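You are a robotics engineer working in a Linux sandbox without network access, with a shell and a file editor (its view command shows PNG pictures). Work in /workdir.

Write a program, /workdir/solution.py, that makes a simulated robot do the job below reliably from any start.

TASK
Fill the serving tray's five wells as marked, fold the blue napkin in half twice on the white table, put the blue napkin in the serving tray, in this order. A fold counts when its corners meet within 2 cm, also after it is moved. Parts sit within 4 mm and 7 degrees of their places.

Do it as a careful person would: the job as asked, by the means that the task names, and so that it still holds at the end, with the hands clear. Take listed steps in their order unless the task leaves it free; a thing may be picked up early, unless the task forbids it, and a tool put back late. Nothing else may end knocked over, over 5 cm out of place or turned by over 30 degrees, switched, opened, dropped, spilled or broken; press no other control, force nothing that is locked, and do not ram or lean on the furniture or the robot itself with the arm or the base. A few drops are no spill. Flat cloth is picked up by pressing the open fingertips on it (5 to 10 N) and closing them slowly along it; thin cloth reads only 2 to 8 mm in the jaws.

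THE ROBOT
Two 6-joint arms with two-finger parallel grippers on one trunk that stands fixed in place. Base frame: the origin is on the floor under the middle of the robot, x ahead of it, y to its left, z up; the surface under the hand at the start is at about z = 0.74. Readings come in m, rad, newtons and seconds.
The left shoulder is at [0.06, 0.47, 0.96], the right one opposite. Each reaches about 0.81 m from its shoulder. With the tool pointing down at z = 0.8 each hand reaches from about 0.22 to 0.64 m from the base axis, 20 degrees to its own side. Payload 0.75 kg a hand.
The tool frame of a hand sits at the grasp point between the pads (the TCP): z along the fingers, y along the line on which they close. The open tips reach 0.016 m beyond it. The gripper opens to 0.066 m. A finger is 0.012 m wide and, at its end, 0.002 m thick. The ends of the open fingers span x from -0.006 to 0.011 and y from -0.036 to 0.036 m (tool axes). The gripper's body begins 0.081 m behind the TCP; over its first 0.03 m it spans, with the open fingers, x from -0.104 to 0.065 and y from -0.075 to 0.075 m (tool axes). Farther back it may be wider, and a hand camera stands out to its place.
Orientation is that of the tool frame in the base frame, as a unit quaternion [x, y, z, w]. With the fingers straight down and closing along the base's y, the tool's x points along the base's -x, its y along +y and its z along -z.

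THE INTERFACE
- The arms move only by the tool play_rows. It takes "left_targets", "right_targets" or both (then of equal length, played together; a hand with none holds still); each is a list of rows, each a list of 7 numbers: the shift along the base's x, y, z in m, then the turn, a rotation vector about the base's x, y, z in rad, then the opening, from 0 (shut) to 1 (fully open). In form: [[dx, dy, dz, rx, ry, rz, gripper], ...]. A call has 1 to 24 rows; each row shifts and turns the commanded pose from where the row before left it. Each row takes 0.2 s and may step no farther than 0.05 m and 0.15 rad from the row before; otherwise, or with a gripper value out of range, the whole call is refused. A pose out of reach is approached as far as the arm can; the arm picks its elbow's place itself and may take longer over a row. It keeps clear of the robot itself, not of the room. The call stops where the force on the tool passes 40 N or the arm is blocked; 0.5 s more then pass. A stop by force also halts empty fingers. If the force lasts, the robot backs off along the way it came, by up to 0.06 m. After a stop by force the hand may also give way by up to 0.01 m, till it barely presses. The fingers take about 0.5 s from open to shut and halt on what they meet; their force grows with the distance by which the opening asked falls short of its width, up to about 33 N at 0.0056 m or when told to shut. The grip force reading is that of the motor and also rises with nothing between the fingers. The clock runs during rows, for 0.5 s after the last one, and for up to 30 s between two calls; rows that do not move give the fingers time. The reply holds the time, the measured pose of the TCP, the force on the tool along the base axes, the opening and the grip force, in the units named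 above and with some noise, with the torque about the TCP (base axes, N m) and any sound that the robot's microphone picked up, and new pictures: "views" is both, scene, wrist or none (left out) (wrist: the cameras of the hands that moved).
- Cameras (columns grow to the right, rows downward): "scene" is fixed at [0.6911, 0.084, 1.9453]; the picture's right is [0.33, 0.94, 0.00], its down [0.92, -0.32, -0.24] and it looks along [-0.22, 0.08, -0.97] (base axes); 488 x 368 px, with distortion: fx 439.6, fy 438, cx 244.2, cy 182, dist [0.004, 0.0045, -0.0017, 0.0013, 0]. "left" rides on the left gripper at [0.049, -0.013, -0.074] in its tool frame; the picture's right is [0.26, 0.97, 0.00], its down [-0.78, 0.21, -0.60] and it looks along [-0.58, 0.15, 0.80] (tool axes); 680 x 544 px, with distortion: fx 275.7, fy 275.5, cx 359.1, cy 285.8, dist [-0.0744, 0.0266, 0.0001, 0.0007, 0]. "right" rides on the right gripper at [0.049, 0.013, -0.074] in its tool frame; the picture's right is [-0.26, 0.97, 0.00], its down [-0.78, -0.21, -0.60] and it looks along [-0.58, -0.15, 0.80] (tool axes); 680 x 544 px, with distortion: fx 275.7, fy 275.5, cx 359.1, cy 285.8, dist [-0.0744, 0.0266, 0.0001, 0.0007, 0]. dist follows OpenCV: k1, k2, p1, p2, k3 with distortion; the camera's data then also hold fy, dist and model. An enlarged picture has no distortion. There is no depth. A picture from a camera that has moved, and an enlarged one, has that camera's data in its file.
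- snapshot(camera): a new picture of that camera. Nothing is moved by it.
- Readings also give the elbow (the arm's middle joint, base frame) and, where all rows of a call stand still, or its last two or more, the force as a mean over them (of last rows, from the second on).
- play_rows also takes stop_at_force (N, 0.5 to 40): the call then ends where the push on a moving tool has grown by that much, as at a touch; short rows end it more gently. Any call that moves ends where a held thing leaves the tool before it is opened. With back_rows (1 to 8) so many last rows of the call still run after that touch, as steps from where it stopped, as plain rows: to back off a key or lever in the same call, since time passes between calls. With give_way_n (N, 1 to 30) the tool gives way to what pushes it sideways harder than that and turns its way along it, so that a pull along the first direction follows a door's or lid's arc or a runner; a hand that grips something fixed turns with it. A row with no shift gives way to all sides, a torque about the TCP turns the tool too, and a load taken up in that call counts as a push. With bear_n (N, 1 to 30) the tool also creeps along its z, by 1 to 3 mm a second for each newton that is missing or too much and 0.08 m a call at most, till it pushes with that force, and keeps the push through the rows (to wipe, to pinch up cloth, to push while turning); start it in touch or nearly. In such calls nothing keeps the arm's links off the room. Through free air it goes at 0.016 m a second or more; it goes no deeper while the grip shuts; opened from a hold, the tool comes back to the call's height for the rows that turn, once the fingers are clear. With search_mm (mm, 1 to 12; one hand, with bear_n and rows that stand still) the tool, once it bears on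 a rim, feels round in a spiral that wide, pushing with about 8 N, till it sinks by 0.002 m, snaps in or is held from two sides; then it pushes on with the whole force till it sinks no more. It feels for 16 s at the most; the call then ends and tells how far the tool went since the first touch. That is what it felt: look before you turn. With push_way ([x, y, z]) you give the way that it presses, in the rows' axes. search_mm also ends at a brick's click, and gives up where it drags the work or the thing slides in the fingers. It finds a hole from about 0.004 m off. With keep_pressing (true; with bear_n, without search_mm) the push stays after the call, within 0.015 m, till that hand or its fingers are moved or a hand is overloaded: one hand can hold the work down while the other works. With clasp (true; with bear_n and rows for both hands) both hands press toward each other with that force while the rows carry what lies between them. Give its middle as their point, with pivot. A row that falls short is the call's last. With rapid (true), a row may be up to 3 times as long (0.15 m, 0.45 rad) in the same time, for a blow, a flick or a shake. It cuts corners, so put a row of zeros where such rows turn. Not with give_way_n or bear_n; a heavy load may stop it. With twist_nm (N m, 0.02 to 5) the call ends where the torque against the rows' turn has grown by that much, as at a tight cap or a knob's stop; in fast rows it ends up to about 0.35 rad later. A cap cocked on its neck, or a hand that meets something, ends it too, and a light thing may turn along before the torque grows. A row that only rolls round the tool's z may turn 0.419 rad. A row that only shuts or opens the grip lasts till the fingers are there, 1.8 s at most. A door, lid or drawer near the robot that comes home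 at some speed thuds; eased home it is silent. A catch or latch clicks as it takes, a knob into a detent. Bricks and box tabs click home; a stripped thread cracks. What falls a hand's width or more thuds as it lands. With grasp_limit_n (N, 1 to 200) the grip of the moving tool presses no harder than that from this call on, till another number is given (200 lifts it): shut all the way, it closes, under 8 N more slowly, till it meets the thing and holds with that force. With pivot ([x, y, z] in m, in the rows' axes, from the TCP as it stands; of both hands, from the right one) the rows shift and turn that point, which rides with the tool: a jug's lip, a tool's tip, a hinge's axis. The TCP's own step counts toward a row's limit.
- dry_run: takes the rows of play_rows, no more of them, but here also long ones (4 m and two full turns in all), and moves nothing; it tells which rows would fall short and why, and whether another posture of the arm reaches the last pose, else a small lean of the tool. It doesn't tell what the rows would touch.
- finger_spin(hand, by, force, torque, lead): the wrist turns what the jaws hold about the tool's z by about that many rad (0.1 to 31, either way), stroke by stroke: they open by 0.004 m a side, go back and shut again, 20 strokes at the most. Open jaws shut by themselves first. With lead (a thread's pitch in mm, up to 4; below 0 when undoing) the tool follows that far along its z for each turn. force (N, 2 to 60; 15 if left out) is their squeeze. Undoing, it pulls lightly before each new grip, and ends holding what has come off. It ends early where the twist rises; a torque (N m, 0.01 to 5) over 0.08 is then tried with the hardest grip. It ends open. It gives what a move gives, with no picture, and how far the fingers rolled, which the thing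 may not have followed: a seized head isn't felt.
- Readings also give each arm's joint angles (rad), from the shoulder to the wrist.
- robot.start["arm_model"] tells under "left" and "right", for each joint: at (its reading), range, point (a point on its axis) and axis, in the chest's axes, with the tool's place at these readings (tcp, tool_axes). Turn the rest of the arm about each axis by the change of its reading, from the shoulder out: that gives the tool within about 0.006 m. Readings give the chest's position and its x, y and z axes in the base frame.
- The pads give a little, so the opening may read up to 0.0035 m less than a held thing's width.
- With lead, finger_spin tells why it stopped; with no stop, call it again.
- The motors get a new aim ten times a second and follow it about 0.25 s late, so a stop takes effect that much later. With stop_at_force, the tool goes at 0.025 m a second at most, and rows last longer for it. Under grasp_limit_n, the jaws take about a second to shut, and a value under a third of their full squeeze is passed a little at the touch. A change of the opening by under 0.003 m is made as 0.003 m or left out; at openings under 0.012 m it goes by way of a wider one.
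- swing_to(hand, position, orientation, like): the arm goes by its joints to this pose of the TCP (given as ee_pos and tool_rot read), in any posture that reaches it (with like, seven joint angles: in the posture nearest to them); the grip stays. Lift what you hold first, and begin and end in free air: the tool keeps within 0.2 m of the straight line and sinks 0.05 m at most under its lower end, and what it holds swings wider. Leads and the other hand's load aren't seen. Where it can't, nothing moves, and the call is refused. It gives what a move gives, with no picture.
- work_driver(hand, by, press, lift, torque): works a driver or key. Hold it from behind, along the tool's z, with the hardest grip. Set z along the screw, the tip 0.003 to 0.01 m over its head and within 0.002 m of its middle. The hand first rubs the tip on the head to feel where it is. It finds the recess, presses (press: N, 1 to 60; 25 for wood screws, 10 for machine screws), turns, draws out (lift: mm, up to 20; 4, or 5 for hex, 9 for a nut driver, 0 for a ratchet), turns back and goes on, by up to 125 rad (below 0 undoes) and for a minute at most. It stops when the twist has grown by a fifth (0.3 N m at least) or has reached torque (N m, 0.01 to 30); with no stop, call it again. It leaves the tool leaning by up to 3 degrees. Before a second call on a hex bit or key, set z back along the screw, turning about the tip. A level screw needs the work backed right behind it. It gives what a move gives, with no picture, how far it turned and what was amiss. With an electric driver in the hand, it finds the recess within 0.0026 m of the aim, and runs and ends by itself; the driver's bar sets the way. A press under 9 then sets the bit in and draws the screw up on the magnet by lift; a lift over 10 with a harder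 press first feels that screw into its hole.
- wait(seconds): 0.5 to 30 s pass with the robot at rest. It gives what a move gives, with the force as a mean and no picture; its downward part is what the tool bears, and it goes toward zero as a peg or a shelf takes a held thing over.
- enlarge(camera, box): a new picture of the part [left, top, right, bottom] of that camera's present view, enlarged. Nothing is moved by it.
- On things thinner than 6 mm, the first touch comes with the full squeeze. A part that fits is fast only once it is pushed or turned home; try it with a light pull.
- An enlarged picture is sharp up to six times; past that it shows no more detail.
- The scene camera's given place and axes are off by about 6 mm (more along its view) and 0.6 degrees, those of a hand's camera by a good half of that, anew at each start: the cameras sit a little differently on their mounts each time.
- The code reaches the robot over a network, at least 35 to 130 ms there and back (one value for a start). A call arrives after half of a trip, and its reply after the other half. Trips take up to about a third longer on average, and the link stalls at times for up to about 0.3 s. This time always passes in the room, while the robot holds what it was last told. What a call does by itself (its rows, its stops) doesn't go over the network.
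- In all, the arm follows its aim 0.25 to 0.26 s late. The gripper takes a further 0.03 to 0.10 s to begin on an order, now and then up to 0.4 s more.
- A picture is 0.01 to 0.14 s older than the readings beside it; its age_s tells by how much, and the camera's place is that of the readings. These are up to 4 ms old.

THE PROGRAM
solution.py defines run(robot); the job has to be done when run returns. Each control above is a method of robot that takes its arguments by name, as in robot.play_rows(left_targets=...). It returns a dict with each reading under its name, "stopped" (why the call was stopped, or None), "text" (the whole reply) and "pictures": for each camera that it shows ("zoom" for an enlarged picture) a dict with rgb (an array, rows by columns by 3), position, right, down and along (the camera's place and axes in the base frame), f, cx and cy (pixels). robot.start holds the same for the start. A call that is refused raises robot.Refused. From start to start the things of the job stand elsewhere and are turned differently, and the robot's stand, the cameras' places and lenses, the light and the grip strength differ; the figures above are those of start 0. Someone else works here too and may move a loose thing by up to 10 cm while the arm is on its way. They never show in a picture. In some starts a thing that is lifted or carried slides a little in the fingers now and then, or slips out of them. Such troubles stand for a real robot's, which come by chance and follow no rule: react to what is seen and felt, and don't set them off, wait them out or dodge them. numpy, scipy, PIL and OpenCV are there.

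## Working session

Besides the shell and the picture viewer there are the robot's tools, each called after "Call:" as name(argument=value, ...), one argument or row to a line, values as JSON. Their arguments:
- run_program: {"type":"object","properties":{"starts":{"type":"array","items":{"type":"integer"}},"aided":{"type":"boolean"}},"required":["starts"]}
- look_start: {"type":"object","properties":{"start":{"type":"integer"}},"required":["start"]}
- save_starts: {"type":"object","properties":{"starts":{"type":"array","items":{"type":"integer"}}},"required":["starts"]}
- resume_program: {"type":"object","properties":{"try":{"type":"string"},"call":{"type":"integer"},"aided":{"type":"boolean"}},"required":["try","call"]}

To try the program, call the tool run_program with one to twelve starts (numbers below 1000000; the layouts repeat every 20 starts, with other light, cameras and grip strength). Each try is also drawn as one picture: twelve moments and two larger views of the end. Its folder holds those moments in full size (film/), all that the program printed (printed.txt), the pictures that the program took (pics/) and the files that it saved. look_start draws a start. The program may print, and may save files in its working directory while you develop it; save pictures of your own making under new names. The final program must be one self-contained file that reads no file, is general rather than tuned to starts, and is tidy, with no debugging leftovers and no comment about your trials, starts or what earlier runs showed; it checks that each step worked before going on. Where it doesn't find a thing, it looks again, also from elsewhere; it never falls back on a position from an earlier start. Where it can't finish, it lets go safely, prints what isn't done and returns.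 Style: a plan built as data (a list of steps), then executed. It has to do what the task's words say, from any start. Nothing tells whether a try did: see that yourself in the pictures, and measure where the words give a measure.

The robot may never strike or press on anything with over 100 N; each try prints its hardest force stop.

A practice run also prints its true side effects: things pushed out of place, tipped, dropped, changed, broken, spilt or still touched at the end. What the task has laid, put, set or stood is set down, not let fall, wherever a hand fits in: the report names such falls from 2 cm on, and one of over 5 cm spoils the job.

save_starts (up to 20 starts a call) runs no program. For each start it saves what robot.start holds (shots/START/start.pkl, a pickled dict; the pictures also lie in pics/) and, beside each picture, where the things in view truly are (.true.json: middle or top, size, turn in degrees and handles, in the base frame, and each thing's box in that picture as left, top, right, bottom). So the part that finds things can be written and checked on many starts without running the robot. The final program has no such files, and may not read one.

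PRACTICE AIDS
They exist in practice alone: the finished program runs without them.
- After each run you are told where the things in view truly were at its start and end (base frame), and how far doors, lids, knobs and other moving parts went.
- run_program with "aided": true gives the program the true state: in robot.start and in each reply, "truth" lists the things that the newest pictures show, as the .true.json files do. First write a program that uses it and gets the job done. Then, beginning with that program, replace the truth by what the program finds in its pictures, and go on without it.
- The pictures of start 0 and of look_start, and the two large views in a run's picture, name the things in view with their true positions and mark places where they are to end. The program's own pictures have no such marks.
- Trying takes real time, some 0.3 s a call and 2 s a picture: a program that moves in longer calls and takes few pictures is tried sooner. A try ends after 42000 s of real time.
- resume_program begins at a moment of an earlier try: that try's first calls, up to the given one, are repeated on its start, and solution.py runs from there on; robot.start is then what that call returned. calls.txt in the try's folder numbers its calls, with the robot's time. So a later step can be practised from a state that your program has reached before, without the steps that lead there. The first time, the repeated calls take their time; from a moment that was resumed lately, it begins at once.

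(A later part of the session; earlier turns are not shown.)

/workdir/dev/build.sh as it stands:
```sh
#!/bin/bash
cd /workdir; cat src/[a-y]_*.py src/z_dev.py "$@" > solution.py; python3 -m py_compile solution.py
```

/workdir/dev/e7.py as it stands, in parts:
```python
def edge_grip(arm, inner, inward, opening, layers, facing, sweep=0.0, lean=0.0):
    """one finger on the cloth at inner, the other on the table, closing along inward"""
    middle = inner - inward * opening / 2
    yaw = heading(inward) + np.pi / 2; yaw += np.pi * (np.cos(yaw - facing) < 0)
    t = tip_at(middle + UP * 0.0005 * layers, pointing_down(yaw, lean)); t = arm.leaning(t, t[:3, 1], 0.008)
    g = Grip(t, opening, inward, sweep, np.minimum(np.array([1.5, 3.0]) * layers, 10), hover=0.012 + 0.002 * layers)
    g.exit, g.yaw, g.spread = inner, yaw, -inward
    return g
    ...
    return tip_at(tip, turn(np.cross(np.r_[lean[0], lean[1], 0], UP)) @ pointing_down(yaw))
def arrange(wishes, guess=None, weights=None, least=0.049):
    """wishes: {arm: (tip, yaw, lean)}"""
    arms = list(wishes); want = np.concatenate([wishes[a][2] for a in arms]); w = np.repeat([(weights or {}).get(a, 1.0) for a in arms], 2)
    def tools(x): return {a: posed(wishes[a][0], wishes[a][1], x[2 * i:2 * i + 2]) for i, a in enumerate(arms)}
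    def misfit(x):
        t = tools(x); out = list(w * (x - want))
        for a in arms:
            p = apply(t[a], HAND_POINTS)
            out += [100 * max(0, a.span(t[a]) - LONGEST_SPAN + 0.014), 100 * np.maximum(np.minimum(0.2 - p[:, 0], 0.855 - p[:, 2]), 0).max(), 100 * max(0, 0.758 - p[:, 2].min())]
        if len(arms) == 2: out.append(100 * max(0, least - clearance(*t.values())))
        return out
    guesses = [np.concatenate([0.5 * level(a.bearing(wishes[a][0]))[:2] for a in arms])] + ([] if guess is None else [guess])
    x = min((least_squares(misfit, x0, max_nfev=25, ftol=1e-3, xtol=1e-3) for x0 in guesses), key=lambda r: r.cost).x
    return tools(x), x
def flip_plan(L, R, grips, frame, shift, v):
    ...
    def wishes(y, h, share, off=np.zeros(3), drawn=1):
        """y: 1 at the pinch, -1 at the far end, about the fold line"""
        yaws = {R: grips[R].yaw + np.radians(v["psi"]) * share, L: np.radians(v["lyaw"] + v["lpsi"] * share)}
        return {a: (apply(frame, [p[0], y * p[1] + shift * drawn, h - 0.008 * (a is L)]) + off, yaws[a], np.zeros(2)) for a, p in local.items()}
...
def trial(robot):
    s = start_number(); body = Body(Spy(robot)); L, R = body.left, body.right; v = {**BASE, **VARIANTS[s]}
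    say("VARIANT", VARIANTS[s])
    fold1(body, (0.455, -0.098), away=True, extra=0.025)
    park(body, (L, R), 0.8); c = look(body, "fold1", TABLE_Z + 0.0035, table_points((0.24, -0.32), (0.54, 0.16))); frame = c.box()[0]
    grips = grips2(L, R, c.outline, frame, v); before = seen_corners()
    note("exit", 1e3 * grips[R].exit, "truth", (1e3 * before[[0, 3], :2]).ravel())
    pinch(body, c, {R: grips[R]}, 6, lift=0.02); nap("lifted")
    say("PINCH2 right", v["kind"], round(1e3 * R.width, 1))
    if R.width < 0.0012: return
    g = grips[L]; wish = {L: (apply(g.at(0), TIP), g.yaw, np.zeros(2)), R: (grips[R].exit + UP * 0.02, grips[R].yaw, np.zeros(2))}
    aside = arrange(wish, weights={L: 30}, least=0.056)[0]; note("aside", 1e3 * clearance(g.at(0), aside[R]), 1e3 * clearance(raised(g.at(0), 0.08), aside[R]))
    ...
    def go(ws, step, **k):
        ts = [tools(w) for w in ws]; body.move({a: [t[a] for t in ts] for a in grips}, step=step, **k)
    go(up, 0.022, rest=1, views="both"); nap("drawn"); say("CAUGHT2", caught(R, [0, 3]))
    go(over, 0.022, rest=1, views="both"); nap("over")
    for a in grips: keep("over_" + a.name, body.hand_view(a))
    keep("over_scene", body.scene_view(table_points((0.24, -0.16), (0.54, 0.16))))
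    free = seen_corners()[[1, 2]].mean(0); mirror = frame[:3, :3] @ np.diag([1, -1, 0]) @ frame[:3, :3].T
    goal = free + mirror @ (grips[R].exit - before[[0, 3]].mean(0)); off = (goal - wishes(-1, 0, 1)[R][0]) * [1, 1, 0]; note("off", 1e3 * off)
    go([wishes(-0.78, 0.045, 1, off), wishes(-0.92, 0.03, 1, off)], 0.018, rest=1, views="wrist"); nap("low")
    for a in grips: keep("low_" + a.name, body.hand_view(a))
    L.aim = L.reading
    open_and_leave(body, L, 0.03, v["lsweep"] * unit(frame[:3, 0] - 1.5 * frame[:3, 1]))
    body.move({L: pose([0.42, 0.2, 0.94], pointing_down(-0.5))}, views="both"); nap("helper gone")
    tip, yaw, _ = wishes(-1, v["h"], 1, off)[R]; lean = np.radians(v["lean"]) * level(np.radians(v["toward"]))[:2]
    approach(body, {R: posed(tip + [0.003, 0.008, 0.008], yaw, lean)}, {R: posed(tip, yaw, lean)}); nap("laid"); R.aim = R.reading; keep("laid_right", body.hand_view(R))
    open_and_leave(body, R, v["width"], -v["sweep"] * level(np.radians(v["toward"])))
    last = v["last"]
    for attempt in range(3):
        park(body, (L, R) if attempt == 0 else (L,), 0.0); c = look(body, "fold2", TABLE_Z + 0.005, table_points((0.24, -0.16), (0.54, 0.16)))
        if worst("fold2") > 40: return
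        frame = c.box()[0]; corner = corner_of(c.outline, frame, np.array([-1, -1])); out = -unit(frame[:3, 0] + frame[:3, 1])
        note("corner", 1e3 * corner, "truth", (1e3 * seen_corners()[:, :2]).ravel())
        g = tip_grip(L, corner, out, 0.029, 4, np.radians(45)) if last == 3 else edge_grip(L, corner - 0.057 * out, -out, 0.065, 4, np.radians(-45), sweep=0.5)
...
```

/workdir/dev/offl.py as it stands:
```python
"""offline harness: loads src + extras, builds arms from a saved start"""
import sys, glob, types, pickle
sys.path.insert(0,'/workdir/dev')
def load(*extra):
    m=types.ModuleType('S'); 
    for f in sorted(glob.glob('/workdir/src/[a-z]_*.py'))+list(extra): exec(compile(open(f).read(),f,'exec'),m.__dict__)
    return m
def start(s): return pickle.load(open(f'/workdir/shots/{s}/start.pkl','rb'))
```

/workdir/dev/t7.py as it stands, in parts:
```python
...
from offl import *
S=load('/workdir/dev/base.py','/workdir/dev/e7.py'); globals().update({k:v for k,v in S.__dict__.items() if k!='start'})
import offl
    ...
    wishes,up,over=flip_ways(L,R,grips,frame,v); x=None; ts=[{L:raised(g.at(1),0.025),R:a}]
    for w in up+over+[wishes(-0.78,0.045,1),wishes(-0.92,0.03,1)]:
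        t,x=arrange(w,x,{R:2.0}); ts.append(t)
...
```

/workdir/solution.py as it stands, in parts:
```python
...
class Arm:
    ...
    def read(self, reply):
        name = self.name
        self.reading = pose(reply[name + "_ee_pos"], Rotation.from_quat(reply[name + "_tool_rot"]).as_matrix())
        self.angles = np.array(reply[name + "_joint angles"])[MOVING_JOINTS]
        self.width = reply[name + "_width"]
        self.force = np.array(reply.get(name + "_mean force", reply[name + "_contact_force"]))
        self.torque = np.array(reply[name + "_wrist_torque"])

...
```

```bash
cd /workdir && python3 - <<'E'
e=open('dev/e7.py').read()
e=e.replace('grips[R].yaw + np.radians(v["psi"]) * share','grips[R].yaw + np.radians(np.clip(v["psi"], -45, 90)) * share')
e=e.replace('''tip, yaw, _ = wishes(-1, v["h"], 1, off)[R];''','''tip, yaw = wishes(-1, v["h"], 1, off)[R][0], grips[R].yaw + np.radians(v["psi"]);''')
e=e.replace("least=0.049):","least=0.052):").replace("wishes(-0.92, 0.03, 1, off)]","wishes(-0.88, 0.033, 1, off)]").replace("wishes(-0.78, 0.045, 1, off)","wishes(-0.75, 0.048, 1, off)")
e=e.replace("tip + [0.003, 0.008, 0.008]","tip + [0.003, 0.010, 0.010]")
open('dev/e7.py','w').write(e)
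t=open('dev/t7.py').read()
t=t.replace("[wishes(-0.78,0.045,1),wishes(-0.92,0.03,1)]","[wishes(-0.75,0.048,1),wishes(-0.88,0.033,1)]")
open('dev/t7.py','w').write(t)
E
python3 dev/t7.py; grep -h -B1 -A1 -m3 "out of reach" runs/015_start0/log.txt runs/015_start2/log.txt | cut -c1-420; dev/build.sh dev/base.py dev/e7.py; python3 -m pyflakes solution.py 2>/dev/null | head
```

```text
0 pinch lean 7 0 aside 36 59 clear [50, 50, 51, 52, 51, 49, 51, 50, 51, 51] L [30, 21, 17, 19, 34, 38, 39, 41, 43, 45] R [14, 22, 37, 29, 20, 18, 17, 17, 17, 18] reach True 0.8
1 pinch lean 7 0 aside 38 60 clear [40, 51, 45, 51, 48, 42, 51, 50, 51, 51] L [26, 19, 12, 15, 14, 39, 40, 42, 43, 45] R [15, 22, 38, 31, 24, 17, 18, 17, 17, 18] reach True 0.8
2 pinch lean 7 0 aside 36 59 clear [50, 50, 51, 51, 51, 50, 35, 48, 51, 51] L [30, 21, 17, 15, 12, 8, 43, 46, 47, 46] R [14, 22, 37, 29, 24, 27, 20, 19, 20, 22] reach True 0.7
3 pinch lean 7 2 aside 44 60 clear [46, 51, 51, 51, 51, 51, 51, 48, 51, 51] L [32, 21, 15, 15, 26, 36, 40, 44, 44, 43] R [12, 21, 37, 28, 20, 16, 16, 14, 14, 16] reach True 0.7
4 pinch lean 7 0 aside 36 59 clear [50, 50, 51, 51, 51, 51, 50, 49, 51, 51] L [30, 21, 17, 18, 26, 38, 42, 43, 43, 40] R [14, 22, 37, 29, 21, 16, 17, 15, 15, 19] reach True 0.8
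5 pinch lean 7 2 aside 39 62 clear [49, 43, 51, 51, 50, 48, 51, 40, 48, 43] L [27, 19, 16, 28, 35, 39, 48, 36, 36, 36] R [32, 23, 37, 28, 21, 16, 12, 17, 20, 22] reach True 0.7
18 pinch lean 19 0 aside 30 55 clear [51, 51, 51, 51, 49, 46, 49, 48, 50, 50] L [21, 13, 13, 12, 23, 32, 31, 29, 31, 34] R [10, 20, 35, 26, 19, 16, 15, 14, 17, 22] reach True 0.8
7 pinch lean 21 0 aside 27 47 clear [48, 52, 51, 52, 51, 49, 51, 51, 50, 50] L [23, 12, 9, 11, 17, 31, 31, 34, 38, 47] R [7, 20, 35, 27, 20, 12, 13, 16, 17, 17] reach True 0.6
8 pinch lean 19 0 aside 32 60 clear [40, 51, 51, 51, 51, 50, 51, 51, 50, 49] L [25, 15, 16, 17, 22, 31, 30, 33, 38, 46] R [10, 20, 35, 26, 19, 13, 14, 16, 17, 17] reach True 0.5
9 pinch lean 7 2 aside 39 62 clear [49, 43, 51, 52, 51, 49, 51, 50, 51, 51] L [27, 19, 16, 19, 34, 38, 39, 42, 43, 45] R [32, 23, 37, 29, 20, 18, 17, 17, 17, 18] reach True 0.6
10 pinch lean 7 0 aside 32 59 clear [51, 51, 51, 50, 50, 51, 47, 51, 51, 50] L [32, 22, 15, 16, 13, 24, 19, 26, 27, 29] R [12, 21, 37, 28, 21, 16, 19, 17, 19, 21] reach True 0.6
11 pinch lean 7 0 aside 40 55 clear [51, 51, 48, 50, 50, 42, 51, 48, 51, 45] L [17, 18, 6, 12, 8, 38, 36, 41, 43, 25] R [19, 21, 38, 29, 26, 17, 19, 16, 17, 25] reach True 0.5
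[array([326.,  54., 760.]), array([326.,  54., 785.]), array([326., 112., 835.]), array([326., 170., 880.]), array([326., 134., 882.]), array([326.,  98., 870.]), array([326.,  68., 852.]), array([326.,  37., 830.]), array([326.,   7., 808.]), array([326., -16., 788.]), array([326., -36., 773.])]
    pressed right [-2.5  1.3  6.3] [-0.2 -0.5  0.2]
[22] t=52.9 (831) | l [486.7 106.  759.2] F[0.7 0.5 7.8] T[5. 1. 7.] w15.6 | r [323.1  79.3 762.8] F[3.1 9.6 5.9] T[-3.  7.  1.] w17.9 right hand out of reach, approached as far as the arm can: row 10 (row 10: joint 2 at its end (1 is at the shoulder); short by 0.0 m and 0.0 rad) 
[23] t=53.7 (861) | l [485.3 105.  759.5] F[10.1 -8.4  6.6] T[9. 2. 8.] w11.8 | r [321.9  75.8 762.6] F[-1.6 -3.3  7.2] T[30.  0. -7.] w13.7 right hand out of reach, approached as far as the arm can: row 1 (row 1: joint 2 at its end (1 is at the shoulder); short by 0.002 m and 0.017 rad) 
[24] t=55.0 (920) | l [482.4 105.2 759.3] F[10.2 -9.2  6.6] T[ 3.  6. 11.] w3.0 | r [320.7  72.9 761.6] F[-3.  -6.9  6.6] T[21.  8. -5.] w0.0 right hand out of reach, approached as far as the arm can: row 1 (row 1: joint 2 at its end (1 is at the shoulder); short by 0.003 m and 0.035 rad) 
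[25] t=55.8 (945) | l [481.7 105.9 759.7] F[ 2.4 -4.4  5.7] T[-1. -9. 10.] w3.0 | r [320.7  72.9 761.6] F[ 1.8 12.   5.8] T[  0.  11. -15.] w0.0 right hand out of reach, approached as far as the arm can: row 1 (row 1: joint 2 at its end (1 is at the shoulder); short by 0.003 m and 0.017 rad) 
--
    pressed right [-1.7 -1.4  5.6] [-0.5  0.2  0.1]
[44] t=103.3 (1812) | l [490.2 120.9 759.7] F[ 8.9 -5.9  8.9] T[5. 9. 4.] w6.3 | r [336.4 110.1 761.9] F[-1.3 -5.   6.1] T[12. 12. -2.] w2.1 right hand out of reach, approached as far as the arm can: row 12 (row 12: joint 2 at its end (1 is at the shoulder); short by 0.0 m and 0.0 rad) 
[45] t=104.6 (1877) | l [486.5 125.9 759.8] F[ 7.5 -6.2  8.3] T[-4. -9.  7.] w2.8 | r [337.6 103.6 762.1] F[ -4.9 -14.7   8.1] T[ 17.   5. -10.] w1.8 right hand out of reach, approached as far as the arm can: row 1 (row 1: joint 2 at its end (1 is at the shoulder); short by 0.001 m and 0.0 rad) 
[46] t=105.4 (1921) | l [485.4 128.6 759.8] F[-4.3  0.8  9.8] T[-22.  -8.  -3.] w2.8 | r [337.6 103.8 762.1] F[-2.6 -5.4  8.4] T[ -8.  -2. -14.] w1.8 right hand out of reach, approached as far as the arm can: row 1 (row 1: joint 2 at its end (1 is at the shoulder); short by 0.0 m and 0.0 rad) 
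[47] t=106.2 (1962) | l [485.6 128.6 759.9] F[-6.7  2.5  9.6] T[-17.  -4.  -4.] w2.8 | r [337.8 104.1 762.1] F[0.6 3.6 7. ] T[ 5. -7.  1.] w1.8 right hand out of reach, approached as far as the arm can: row 1 (row 1: joint 2 at its end (1 is at the shoulder); short by 0.0 m and 0.0 rad) 
```

```bash
cd /workdir && sed -i 's/t\[:3, 1\], 0.008)/t[:3, 1], 0.015)/; s/fold1(body, (0.455, -0.098), away=True/fold1(body, (0.455, -0.1 - 0.02 * (v["kind"] == 3)), away=True/' dev/e7.py && cat > solution.py <<'E'
import time
def run(robot):
    print("begin", time.strftime("%H:%M:%S"))
    robot.wait(seconds=8)
    print("end", time.strftime("%H:%M:%S"))
E
```

```text
(no output)
```

Call:
run_program(
  starts=[0],
  aided=true,
)

```text
start 0: the program ran to its end; ended at 9 s after 1 calls; force stops 0; side effects: none; picture: runs/016_start0/film.png
truly, at the start (base frame, m): serving tray middle [0.568, 0.34, 0.756], turned 86.0 degrees; juice glass middle [0.585, 0.424, 0.786], turned 86.0 degrees; green dip pot middle [0.676, 0.372, 0.769], turned 86.0 degrees; yellow butter pot middle [0.668, 0.272, 0.767], turned 86.0 degrees; white salt shaker middle [0.571, 0.245, 0.773], turned 86.0 degrees; black pepper shaker middle [0.578, 0.329, 0.773], turned 86.0 degrees; blue napkin middle [0.445, -0.02, 0.74], its own corners [[0.261, 0.169, 0.741], [0.259, -0.194, 0.741], [0.62, -0.203, 0.741], [0.622, 0.161, 0.741]], 100% lying open; white table top [0.52, 0.13, 0.74], turned -90.0 degrees; serving tray top [0.61, 0.337, 0.746], turned 86.0 degrees
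truly, at the end (base frame, m): serving tray middle [0.568, 0.34, 0.756], turned 86.0 degrees; juice glass middle [0.585, 0.424, 0.786], turned 86.0 degrees; green dip pot middle [0.676, 0.372, 0.769], turned 86.0 degrees; yellow butter pot middle [0.668, 0.272, 0.767], turned 86.0 degrees; white salt shaker middle [0.571, 0.245, 0.773], turned 86.0 degrees; black pepper shaker middle [0.578, 0.329, 0.773], turned 86.0 degrees; blue napkin middle [0.445, -0.02, 0.74], its own corners [[0.261, 0.169, 0.741], [0.259, -0.194, 0.741], [0.62, -0.203, 0.741], [0.622, 0.161, 0.741]], 100% lying open; white table top [0.52, 0.13, 0.74], turned -90.0 degrees; serving tray top [0.61, 0.337, 0.746], turned 86.0 degrees
begin 22:56:57
end 22:57:24
```

Call:
run_program(
  starts=[1],
  aided=true,
)

```text
start 1: the program ran to its end; ended at 9 s after 1 calls; force stops 0; side effects: none; picture: runs/017_start1/film.png
truly, at the start (base frame, m): serving tray middle [0.503, 0.396, 0.756], turned -98.0 degrees; juice glass middle [0.481, 0.313, 0.786], turned -98.0 degrees; green dip pot middle [0.393, 0.371, 0.769], turned -98.0 degrees; yellow butter pot middle [0.407, 0.47, 0.767], turned -98.0 degrees; white salt shaker middle [0.506, 0.492, 0.773], turned -98.0 degrees; black pepper shaker middle [0.494, 0.407, 0.773], turned -98.0 degrees; blue napkin middle [0.485, -0.081, 0.74], its own corners [[0.329, 0.131, 0.741], [0.28, -0.227, 0.741], [0.633, -0.286, 0.741], [0.685, 0.074, 0.741]], 100% lying open; white table top [0.52, 0.13, 0.74], turned -90.0 degrees; serving tray top [0.462, 0.402, 0.746], turned -98.0 degrees
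truly, at the end (base frame, m): serving tray middle [0.503, 0.396, 0.756], turned -98.0 degrees; juice glass middle [0.481, 0.313, 0.786], turned -98.0 degrees; green dip pot middle [0.393, 0.371, 0.769], turned -98.0 degrees; yellow butter pot middle [0.407, 0.47, 0.767], turned -98.0 degrees; white salt shaker middle [0.506, 0.492, 0.773], turned -98.0 degrees; black pepper shaker middle [0.494, 0.407, 0.773], turned -98.0 degrees; blue napkin middle [0.485, -0.081, 0.74], its own corners [[0.329, 0.131, 0.741], [0.28, -0.227, 0.741], [0.633, -0.286, 0.741], [0.685, 0.074, 0.741]], 100% lying open; white table top [0.52, 0.13, 0.74], turned -90.0 degrees; serving tray top [0.462, 0.402, 0.746], turned -98.0 degrees
begin 22:58:15
end 22:58:41
```

```bash
cd /workdir && dev/build.sh dev/base.py dev/e7.py
```

```text
(no output)
```

Call:
run_program(
  starts=[0,1,2,3,4,5,7,8,9,10,11,18],
  aided=true,
)

```text
start 0: the program ran to its end; ended at 54 s after 23 calls; force stops 0; side effects: tt napkin is still touched; picture: runs/018_start0/film.png
truly, at the start (base frame, m): serving tray middle [0.568, 0.34, 0.756], turned 86.0 degrees; juice glass middle [0.585, 0.424, 0.786], turned 86.0 degrees; green dip pot middle [0.676, 0.372, 0.769], turned 86.0 degrees; yellow butter pot middle [0.668, 0.272, 0.767], turned 86.0 degrees; white salt shaker middle [0.571, 0.245, 0.773], turned 86.0 degrees; black pepper shaker middle [0.578, 0.329, 0.773], turned 86.0 degrees; blue napkin middle [0.445, -0.02, 0.74], its own corners [[0.261, 0.169, 0.741], [0.259, -0.194, 0.741], [0.62, -0.203, 0.741], [0.622, 0.161, 0.741]], 100% lying open; white table top [0.52, 0.13, 0.74], turned -90.0 degrees; serving tray top [0.61, 0.337, 0.746], turned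 86.0 degrees
truly, at the end (base frame, m): serving tray middle [0.568, 0.34, 0.756], turned 86.0 degrees; juice glass middle [0.585, 0.424, 0.786], turned 86.0 degrees; green dip pot middle [0.676, 0.372, 0.769], turned 86.0 degrees; yellow butter pot middle [0.668, 0.272, 0.767], turned 86.0 degrees; white salt shaker middle [0.571, 0.245, 0.773], turned 86.0 degrees; black pepper shaker middle [0.578, 0.329, 0.773], turned 86.0 degrees; blue napkin middle [0.38, -0.07, 0.742], its own corners [[0.304, 0.086, 0.755], [0.291, -0.24, 0.741], [0.301, -0.254, 0.741], [0.307, 0.093, 0.74]], 52% lying open; white table top [0.52, 0.13, 0.74], turned -90.0 degrees; serving tray top [0.61, 0.337, 0.746], turned 86.0 degrees

start 1: the program ran to its end; ended at 104 s after 46 calls; force stops 0; side effects: none; picture: runs/018_start1/film.png
truly, at the start (base frame, m): serving tray middle [0.503, 0.396, 0.756], turned -98.0 degrees; juice glass middle [0.481, 0.313, 0.786], turned -98.0 degrees; green dip pot middle [0.393, 0.371, 0.769], turned -98.0 degrees; yellow butter pot middle [0.407, 0.47, 0.767], turned -98.0 degrees; white salt shaker middle [0.506, 0.492, 0.773], turned -98.0 degrees; black pepper shaker middle [0.494, 0.407, 0.773], turned -98.0 degrees; blue napkin middle [0.485, -0.081, 0.74], its own corners [[0.329, 0.131, 0.741], [0.28, -0.227, 0.741], [0.633, -0.286, 0.741], [0.685, 0.074, 0.741]], 100% lying open; white table top [0.52, 0.13, 0.74], turned -90.0 degrees; serving tray top [0.462, 0.402, 0.746], turned -98.0 degrees
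truly, at the end (base frame, m): serving tray middle [0.503, 0.396, 0.756], turned -98.0 degrees; juice glass middle [0.481, 0.313, 0.786], turned -98.0 degrees; green dip pot middle [0.393, 0.371, 0.769], turned -98.0 degrees; yellow butter pot middle [0.407, 0.47, 0.767], turned -98.0 degrees; white salt shaker middle [0.506, 0.492, 0.773], turned -98.0 degrees; black pepper shaker middle [0.494, 0.407, 0.773], turned -98.0 degrees; blue napkin middle [0.403, -0.007, 0.747], its own corners [[0.327, -0.052, 0.754], [0.298, -0.05, 0.741], [0.309, -0.081, 0.741], [0.428, 0.083, 0.741]], 24% lying open; white table top [0.52, 0.13, 0.74], turned -90.0 degrees; serving tray top [0.462, 0.402, 0.746], turned -98.0 degrees; yellow screw cap middle [0.28, -0.493, 0.757], turned 0.0 degrees; red screw cap middle [0.28, -0.428, 0.757], turned 0.0 degrees; blue screw cap middle [0.28, -0.558, 0.757], turned 0.0 degrees; white dripper middle [0.355, -0.501, 0.76], turned 0.0 degrees; white dripper middle [0.355, -0.549, 0.76], turned 0.0 degrees; dripper stand middle [0.355, -0.525, 0.748], turned -90.0 degrees; green screw cap middle [0.28, -0.623, 0.757], turned 0.0 degrees

start 2: the program ran to its end; ended at 98 s after 45 calls; force stops 0; side effects: none; picture: runs/018_start2/film.png
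truly, at the start (base frame, m): serving tray middle [0.565, 0.343, 0.756], turned -88.0 degrees; juice glass middle [0.557, 0.258, 0.786], turned -88.0 degrees; green dip pot middle [0.461, 0.3, 0.769], turned -88.0 degrees; yellow butter pot middle [0.458, 0.4, 0.767], turned -88.0 degrees; white salt shaker middle [0.552, 0.438, 0.773], turned -88.0 degrees; black pepper shaker middle [0.554, 0.353, 0.773], turned -88.0 degrees; blue napkin middle [0.442, -0.074, 0.74], its own corners [[0.27, 0.125, 0.741], [0.247, -0.237, 0.741], [0.606, -0.266, 0.741], [0.628, 0.096, 0.741]], 100% lying open; white table top [0.52, 0.13, 0.74], turned -90.0 degrees; serving tray top [0.523, 0.342, 0.746], turned -88.0 degrees
truly, at the end (base frame, m): serving tray middle [0.565, 0.343, 0.756], turned -88.0 degrees; juice glass middle [0.557, 0.258, 0.786], turned -88.0 degrees; green dip pot middle [0.461, 0.3, 0.769], turned -88.0 degrees; yellow butter pot middle [0.458, 0.4, 0.767], turned -88.0 degrees; white salt shaker middle [0.552, 0.438, 0.773], turned -88.0 degrees; black pepper shaker middle [0.554, 0.353, 0.773], turned -88.0 degrees; blue napkin middle [0.425, -0.031, 0.745], its own corners [[0.32, -0.094, 0.76], [0.307, -0.092, 0.741], [0.31, -0.106, 0.741], [0.482, 0.059, 0.741]], 28% lying open; white table top [0.52, 0.13, 0.74], turned -90.0 degrees; serving tray top [0.523, 0.342, 0.746], turned -88.0 degrees; yellow screw cap middle [0.28, -0.493, 0.757], turned 0.0 degrees; red screw cap middle [0.28, -0.428, 0.757], turned 0.0 degrees; blue screw cap middle [0.28, -0.558, 0.757], turned 0.0 degrees; white dripper middle [0.355, -0.501, 0.76], turned 0.0 degrees; white dripper middle [0.355, -0.453, 0.76], turned 0.0 degrees; white dripper middle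 [0.355, -0.549, 0.76], turned 0.0 degrees; dripper stand middle [0.355, -0.525, 0.748], turned -90.0 degrees

start 3: the program ran to its end; ended at 113 s after 57 calls; force stops 1, the hardest at 40 N; side effects: none; picture: runs/018_start3/film.png
truly, at the start (base frame, m): serving tray middle [0.558, 0.372, 0.756], turned -77.0 degrees; juice glass middle [0.567, 0.287, 0.786], turned -77.0 degrees; green dip pot middle [0.464, 0.31, 0.769], turned -77.0 degrees; yellow butter pot middle [0.442, 0.408, 0.767], turned -77.0 degrees; white salt shaker middle [0.527, 0.463, 0.773], turned -77.0 degrees; black pepper shaker middle [0.546, 0.38, 0.773], turned -77.0 degrees; blue napkin middle [0.495, -0.02, 0.74], its own corners [[0.311, 0.169, 0.741], [0.309, -0.194, 0.741], [0.67, -0.203, 0.741], [0.672, 0.161, 0.741]], 100% lying open; white table top [0.57, 0.13, 0.74], turned -90.0 degrees; serving tray top [0.517, 0.363, 0.746], turned -77.0 degrees
truly, at the end (base frame, m): serving tray middle [0.558, 0.372, 0.756], turned -77.0 degrees; juice glass middle [0.567, 0.287, 0.786], turned -77.0 degrees; green dip pot middle [0.464, 0.31, 0.769], turned -77.0 degrees; yellow butter pot middle [0.442, 0.408, 0.767], turned -77.0 degrees; white salt shaker middle [0.527, 0.463, 0.773], turned -77.0 degrees; black pepper shaker middle [0.546, 0.38, 0.773], turned -77.0 degrees; blue napkin middle [0.341, -0.056, 0.744], its own corners [[0.272, -0.143, 0.749], [0.271, -0.165, 0.741], [0.281, -0.176, 0.741], [0.282, -0.12, 0.752]], 29% lying open; white table top [0.57, 0.13, 0.74], turned -90.0 degrees; serving tray top [0.517, 0.363, 0.746], turned -77.0 degrees; yellow screw cap middle [0.33, -0.493, 0.757], turned 0.0 degrees; red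 screw cap middle [0.33, -0.428, 0.757], turned 0.0 degrees; blue screw cap middle [0.33, -0.558, 0.757], turned 0.0 degrees; white dripper middle [0.405, -0.501, 0.76], turned 0.0 degrees; white dripper middle [0.405, -0.453, 0.76], turned 0.0 degrees; green screw cap middle [0.33, -0.623, 0.757], turned 0.0 degrees; white dripper middle [0.405, -0.549, 0.76], turned 0.0 degrees

start 4: the program ran to its end; ended at 52 s after 22 calls; force stops 0; side effects: tt napkin is still touched; picture: runs/018_start4/film.png
truly, at the start (base frame, m): serving tray middle [0.465, 0.354, 0.756], turned -94.0 degrees; juice glass middle [0.45, 0.27, 0.786], turned -94.0 degrees; green dip pot middle [0.358, 0.321, 0.769], turned -94.0 degrees; yellow butter pot middle [0.364, 0.421, 0.767], turned -94.0 degrees; white salt shaker middle [0.461, 0.45, 0.773], turned -94.0 degrees; black pepper shaker middle [0.456, 0.365, 0.773], turned -94.0 degrees; blue napkin middle [0.477, -0.009, 0.74], its own corners [[0.269, 0.152, 0.741], [0.318, -0.206, 0.741], [0.675, -0.165, 0.741], [0.626, 0.194, 0.741]], 100% lying open; white table top [0.57, 0.13, 0.74], turned -90.0 degrees; serving tray top [0.424, 0.357, 0.746], turned -94.0 degrees
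truly, at the end (base frame, m): serving tray middle [0.465, 0.354, 0.756], turned -94.0 degrees; juice glass middle [0.45, 0.27, 0.786], turned -94.0 degrees; green dip pot middle [0.358, 0.321, 0.769], turned -94.0 degrees; yellow butter pot middle [0.364, 0.421, 0.767], turned -94.0 degrees; white salt shaker middle [0.461, 0.45, 0.773], turned -94.0 degrees; black pepper shaker middle [0.456, 0.365, 0.773], turned -94.0 degrees; blue napkin middle [0.366, -0.09, 0.742], its own corners [[0.304, 0.072, 0.742], [0.277, -0.259, 0.742], [0.283, -0.273, 0.741], [0.291, 0.074, 0.741]], 52% lying open; white table top [0.57, 0.13, 0.74], turned -90.0 degrees; serving tray top [0.424, 0.357, 0.746], turned -94.0 degrees

start 5: the program ran to its end; ended at 117 s after 52 calls; force stops 0; side effects: none; picture: runs/018_start5/film.png
truly, at the start (base frame, m): serving tray middle [0.476, 0.392, 0.756], turned 81.0 degrees; juice glass middle [0.499, 0.475, 0.786], turned 81.0 degrees; green dip pot middle [0.586, 0.416, 0.769], turned 81.0 degrees; yellow butter pot middle [0.57, 0.317, 0.767], turned 81.0 degrees; white salt shaker middle [0.471, 0.297, 0.773], turned 81.0 degrees; black pepper shaker middle [0.484, 0.381, 0.773], turned 81.0 degrees; blue napkin middle [0.479, -0.053, 0.74], its own corners [[0.296, 0.136, 0.741], [0.293, -0.227, 0.741], [0.653, -0.236, 0.741], [0.656, 0.127, 0.741]], 100% lying open; white table top [0.57, 0.13, 0.74], turned -90.0 degrees; serving tray top [0.517, 0.386, 0.746], turned 81.0 degrees
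truly, at the end (base frame, m): serving tray middle [0.476, 0.392, 0.756], turned 81.0 degrees; juice glass middle [0.499, 0.475, 0.786], turned 81.0 degrees; green dip pot middle [0.586, 0.416, 0.769], turned 81.0 degrees; yellow butter pot middle [0.57, 0.317, 0.767], turned 81.0 degrees; white salt shaker middle [0.471, 0.297, 0.773], turned 81.0 degrees; black pepper shaker middle [0.484, 0.381, 0.773], turned 81.0 degrees; blue napkin middle [0.329, -0.051, 0.745], its own corners [[0.259, -0.109, 0.746], [0.241, -0.151, 0.74], [0.253, -0.167, 0.741], [0.271, -0.109, 0.746]], 27% lying open; white table top [0.57, 0.13, 0.74], turned -90.0 degrees; serving tray top [0.517, 0.386, 0.746], turned 81.0 degrees; yellow screw cap middle [0.33, -0.493, 0.757], turned 0.0 degrees; blue screw cap middle [0.33, -0.558, 0.757], turned 0.0 degrees; red screw cap middle [0.33, -0.428, 0.757], turned 0.0 degrees; green screw cap middle [0.33, -0.623, 0.757], turned 0.0 degrees; white dripper middle [0.405, -0.501, 0.76], turned 0.0 degrees; white dripper middle [0.405, -0.549, 0.76], turned 0.0 degrees; white dripper middle [0.405, -0.453, 0.76], turned 0.0 degrees

start 7: the program ran to its end; ended at 107 s after 45 calls; force stops 0; side effects: none; picture: runs/018_start7/film.png
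truly, at the start (base frame, m): serving tray middle [0.461, 0.385, 0.756], turned 177.0 degrees; juice glass middle [0.377, 0.399, 0.786], turned 177.0 degrees; green dip pot middle [0.427, 0.492, 0.769], turned 177.0 degrees; yellow butter pot middle [0.526, 0.487, 0.767], turned 177.0 degrees; white salt shaker middle [0.557, 0.39, 0.773], turned 177.0 degrees; black pepper shaker middle [0.472, 0.394, 0.773], turned 177.0 degrees; blue napkin middle [0.481, -0.078, 0.74], its own corners [[0.306, 0.119, 0.741], [0.288, -0.244, 0.741], [0.647, -0.268, 0.741], [0.665, 0.094, 0.741]], 100% lying open; white table top [0.57, 0.13, 0.74], turned -90.0 degrees; serving tray top [0.463, 0.426, 0.746], turned 177.0 degrees
truly, at the end (base frame, m): serving tray middle [0.461, 0.385, 0.756], turned 177.0 degrees; juice glass middle [0.377, 0.399, 0.786], turned 177.0 degrees; green dip pot middle [0.427, 0.492, 0.769], turned 177.0 degrees; yellow butter pot middle [0.526, 0.487, 0.767], turned 177.0 degrees; white salt shaker middle [0.557, 0.39, 0.773], turned 177.0 degrees; black pepper shaker middle [0.472, 0.394, 0.773], turned 177.0 degrees; blue napkin middle [0.369, -0.031, 0.746], its own corners [[0.25, -0.071, 0.773], [0.286, -0.056, 0.741], [0.294, -0.071, 0.741], [0.259, -0.076, 0.763]], 28% lying open; white table top [0.57, 0.13, 0.74], turned -90.0 degrees; serving tray top [0.463, 0.426, 0.746], turned 177.0 degrees; yellow screw cap middle [0.33, -0.493, 0.757], turned 0.0 degrees; blue screw cap middle [0.33, -0.558, 0.757], turned 0.0 degrees; red screw cap middle [0.33, -0.428, 0.757], turned 0.0 degrees; green screw cap middle [0.33, -0.623, 0.757], turned 0.0 degrees; white dripper middle [0.405, -0.501, 0.76], turned 0.0 degrees; white dripper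 middle [0.405, -0.453, 0.76], turned 0.0 degrees; white dripper middle [0.405, -0.549, 0.76], turned 0.0 degrees

start 8: the program ran to its end; ended at 133 s after 79 calls; force stops 0; side effects: none; picture: runs/018_start8/film.png
truly, at the start (base frame, m): serving tray middle [0.453, 0.354, 0.756], turned -94.0 degrees; juice glass middle [0.437, 0.27, 0.786], turned -94.0 degrees; green dip pot middle [0.346, 0.321, 0.769], turned -94.0 degrees; yellow butter pot middle [0.352, 0.421, 0.767], turned -94.0 degrees; white salt shaker middle [0.449, 0.45, 0.773], turned -94.0 degrees; black pepper shaker middle [0.444, 0.365, 0.773], turned -94.0 degrees; blue napkin middle [0.424, -0.084, 0.74], its own corners [[0.265, 0.126, 0.741], [0.219, -0.234, 0.741], [0.575, -0.287, 0.741], [0.621, 0.074, 0.741]], 100% lying open; white table top [0.52, 0.08, 0.74], turned -90.0 degrees; serving tray top [0.412, 0.357, 0.746], turned -94.0 degrees
truly, at the end (base frame, m): serving tray middle [0.453, 0.354, 0.756], turned -94.0 degrees; juice glass middle [0.437, 0.27, 0.786], turned -94.0 degrees; green dip pot middle [0.346, 0.321, 0.769], turned -94.0 degrees; yellow butter pot middle [0.352, 0.421, 0.767], turned -94.0 degrees; white salt shaker middle [0.449, 0.45, 0.773], turned -94.0 degrees; black pepper shaker middle [0.444, 0.365, 0.773], turned -94.0 degrees; blue napkin middle [0.413, -0.048, 0.746], its own corners [[0.306, -0.064, 0.744], [0.327, -0.081, 0.741], [0.336, -0.095, 0.741], [0.323, -0.068, 0.742]], 22% lying open; white table top [0.52, 0.08, 0.74], turned -90.0 degrees; serving tray top [0.412, 0.357, 0.746], turned -94.0 degrees; red screw cap middle [0.28, -0.478, 0.757], turned 0.0 degrees; yellow screw cap middle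 [0.28, -0.543, 0.757], turned 0.0 degrees; white dripper middle [0.355, -0.503, 0.76], turned 0.0 degrees; blue screw cap middle [0.28, -0.608, 0.757], turned 0.0 degrees; white dripper middle [0.355, -0.551, 0.76], turned 0.0 degrees; white dripper middle [0.355, -0.599, 0.76], turned 0.0 degrees; dripper stand middle [0.355, -0.575, 0.748], turned -90.0 degrees

start 9: the program ran to its end; ended at 99 s after 44 calls; force stops 0; side effects: none; picture: runs/018_start9/film.png
truly, at the start (base frame, m): serving tray middle [0.446, 0.347, 0.756], turned -91.0 degrees; juice glass middle [0.434, 0.262, 0.786], turned -91.0 degrees; green dip pot middle [0.34, 0.309, 0.769], turned -91.0 degrees; yellow butter pot middle [0.342, 0.409, 0.767], turned -91.0 degrees; white salt shaker middle [0.438, 0.442, 0.773], turned -91.0 degrees; black pepper shaker middle [0.436, 0.357, 0.773], turned -91.0 degrees; blue napkin middle [0.462, -0.107, 0.74], its own corners [[0.293, 0.095, 0.741], [0.264, -0.267, 0.741], [0.623, -0.302, 0.741], [0.651, 0.06, 0.741]], 100% lying open; white table top [0.52, 0.08, 0.74], turned -90.0 degrees; serving tray top [0.405, 0.348, 0.746], turned -91.0 degrees
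truly, at the end (base frame, m): serving tray middle [0.446, 0.347, 0.756], turned -91.0 degrees; juice glass middle [0.434, 0.262, 0.786], turned -91.0 degrees; green dip pot middle [0.34, 0.309, 0.769], turned -91.0 degrees; yellow butter pot middle [0.342, 0.409, 0.767], turned -91.0 degrees; white salt shaker middle [0.438, 0.442, 0.773], turned -91.0 degrees; black pepper shaker middle [0.436, 0.357, 0.773], turned -91.0 degrees; blue napkin middle [0.408, 0.005, 0.745], its own corners [[0.304, -0.05, 0.762], [0.29, -0.062, 0.741], [0.312, -0.095, 0.741], [0.457, 0.102, 0.765]], 31% lying open; white table top [0.52, 0.08, 0.74], turned -90.0 degrees; serving tray top [0.405, 0.348, 0.746], turned -91.0 degrees; red screw cap middle [0.28, -0.478, 0.757], turned 0.0 degrees; white dripper middle [0.355, -0.503, 0.76], turned 0.0 degrees

start 10: the program ran to its end; ended at 104 s after 52 calls; force stops 0; side effects: none; picture: runs/018_start10/film.png
truly, at the start (base frame, m): serving tray middle [0.608, 0.373, 0.756], turned -12.0 degrees; juice glass middle [0.69, 0.347, 0.786], turned -12.0 degrees; green dip pot middle [0.627, 0.263, 0.769], turned -12.0 degrees; yellow butter pot middle [0.529, 0.283, 0.767], turned -12.0 degrees; white salt shaker middle [0.513, 0.383, 0.773], turned -12.0 degrees; black pepper shaker middle [0.597, 0.366, 0.773], turned -12.0 degrees; blue napkin middle [0.506, -0.069, 0.74], its own corners [[0.336, 0.132, 0.741], [0.309, -0.229, 0.741], [0.667, -0.263, 0.741], [0.695, 0.099, 0.741]], 100% lying open; white table top [0.57, 0.13, 0.74], turned -90.0 degrees; serving tray top [0.6, 0.333, 0.746], turned -12.0 degrees
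truly, at the end (base frame, m): serving tray middle [0.608, 0.373, 0.756], turned -12.0 degrees; juice glass middle [0.69, 0.347, 0.786], turned -12.0 degrees; green dip pot middle [0.627, 0.263, 0.769], turned -12.0 degrees; yellow butter pot middle [0.529, 0.283, 0.767], turned -12.0 degrees; white salt shaker middle [0.513, 0.383, 0.773], turned -12.0 degrees; black pepper shaker middle [0.597, 0.366, 0.773], turned -12.0 degrees; blue napkin middle [0.361, 0.009, 0.744], its own corners [[0.275, -0.07, 0.752], [0.268, -0.071, 0.742], [0.279, -0.087, 0.741], [0.285, -0.034, 0.752]], 28% lying open; white table top [0.57, 0.13, 0.74], turned -90.0 degrees; serving tray top [0.6, 0.333, 0.746], turned -12.0 degrees; yellow screw cap middle [0.33, -0.493, 0.757], turned 0.0 degrees; red screw cap middle [0.33, -0.428, 0.757], turned 0.0 degrees; blue screw cap middle [0.33, -0.558, 0.757], turned 0.0 degrees; white dripper middle [0.405, -0.453, 0.76], turned 0.0 degrees; white dripper middle [0.405, -0.501, 0.76], turned 0.0 degrees; white dripper middle [0.405, -0.549, 0.76], turned 0.0 degrees; green screw cap middle [0.33, -0.623, 0.757], turned 0.0 degrees

start 11: the program ran to its end; ended at 109 s after 44 calls; force stops 0; side effects: none; picture: runs/018_start11/film.png
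truly, at the start (base frame, m): serving tray middle [0.527, 0.384, 0.756], turned 85.0 degrees; juice glass middle [0.544, 0.468, 0.786], turned 85.0 degrees; green dip pot middle [0.635, 0.415, 0.769], turned 85.0 degrees; yellow butter pot middle [0.627, 0.316, 0.767], turned 85.0 degrees; white salt shaker middle [0.529, 0.289, 0.773], turned 85.0 degrees; black pepper shaker middle [0.536, 0.373, 0.773], turned 85.0 degrees; blue napkin middle [0.467, -0.003, 0.74], its own corners [[0.259, 0.158, 0.741], [0.308, -0.202, 0.741], [0.665, -0.159, 0.741], [0.616, 0.201, 0.741]], 100% lying open; white table top [0.52, 0.18, 0.74], turned -90.0 degrees; serving tray top [0.569, 0.381, 0.746], turned 85.0 degrees
truly, at the end (base frame, m): serving tray middle [0.527, 0.384, 0.756], turned 85.0 degrees; juice glass middle [0.544, 0.468, 0.786], turned 85.0 degrees; green dip pot middle [0.635, 0.415, 0.769], turned 85.0 degrees; yellow butter pot middle [0.627, 0.316, 0.767], turned 85.0 degrees; white salt shaker middle [0.529, 0.289, 0.773], turned 85.0 degrees; black pepper shaker middle [0.536, 0.373, 0.773], turned 85.0 degrees; blue napkin middle [0.465, -0.042, 0.745], its own corners [[0.456, 0.021, 0.756], [0.358, -0.103, 0.741], [0.364, -0.115, 0.741], [0.485, 0.028, 0.753]], 23% lying open; white table top [0.52, 0.18, 0.74], turned -90.0 degrees; serving tray top [0.569, 0.381, 0.746], turned 85.0 degrees; blue screw cap middle [0.28, -0.508, 0.757], turned 0.0 degrees; green screw cap middle [0.28, -0.573, 0.757], turned 0.0 degrees; yellow screw cap middle [0.28, -0.443, 0.757], turned 0.0 degrees; white dripper middle [0.355, -0.499, 0.76], turned 0.0 degrees; white dripper middle [0.355, -0.547, 0.76], turned 0.0 degrees; white dripper middle [0.355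, -0.451, 0.76], turned 0.0 degrees; red screw cap middle [0.28, -0.378, 0.757], turned 0.0 degrees

start 18: the program ran to its end; ended at 98 s after 42 calls; force stops 0; side effects: none; picture: runs/018_start18/film.png
truly, at the start (base frame, m): serving tray middle [0.462, 0.382, 0.756], turned -13.0 degrees; juice glass middle [0.543, 0.354, 0.786], turned -13.0 degrees; green dip pot middle [0.478, 0.271, 0.769], turned -13.0 degrees; yellow butter pot middle [0.381, 0.293, 0.767], turned -13.0 degrees; white salt shaker middle [0.367, 0.393, 0.773], turned -13.0 degrees; black pepper shaker middle [0.45, 0.374, 0.773], turned -13.0 degrees; blue napkin middle [0.491, -0.081, 0.74], its own corners [[0.293, 0.093, 0.741], [0.32, -0.269, 0.741], [0.679, -0.249, 0.741], [0.652, 0.113, 0.741]], 100% lying open; white table top [0.57, 0.13, 0.74], turned -90.0 degrees; serving tray top [0.453, 0.342, 0.746], turned -13.0 degrees
truly, at the end (base frame, m): serving tray middle [0.462, 0.382, 0.756], turned -13.0 degrees; juice glass middle [0.543, 0.354, 0.786], turned -13.0 degrees; green dip pot middle [0.478, 0.271, 0.769], turned -13.0 degrees; yellow butter pot middle [0.381, 0.293, 0.767], turned -13.0 degrees; white salt shaker middle [0.367, 0.393, 0.773], turned -13.0 degrees; black pepper shaker middle [0.45, 0.374, 0.773], turned -13.0 degrees; blue napkin middle [0.446, -0.045, 0.75], its own corners [[0.342, -0.06, 0.744], [0.355, -0.092, 0.741], [0.366, -0.106, 0.741], [0.374, -0.068, 0.744]], 19% lying open; white table top [0.57, 0.13, 0.74], turned -90.0 degrees; serving tray top [0.453, 0.342, 0.746], turned -13.0 degrees; yellow screw cap middle [0.33, -0.493, 0.757], turned 0.0 degrees; red screw cap middle [0.33, -0.428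, 0.757], turned 0.0 degrees; blue screw cap middle [0.33, -0.558, 0.757], turned 0.0 degrees; green screw cap middle [0.33, -0.623, 0.757], turned 0.0 degrees; white dripper middle [0.405, -0.501, 0.76], turned 0.0 degrees; white dripper middle [0.405, -0.453, 0.76], turned 0.0 degrees; white dripper middle [0.405, -0.549, 0.76], turned 0.0 degrees
```

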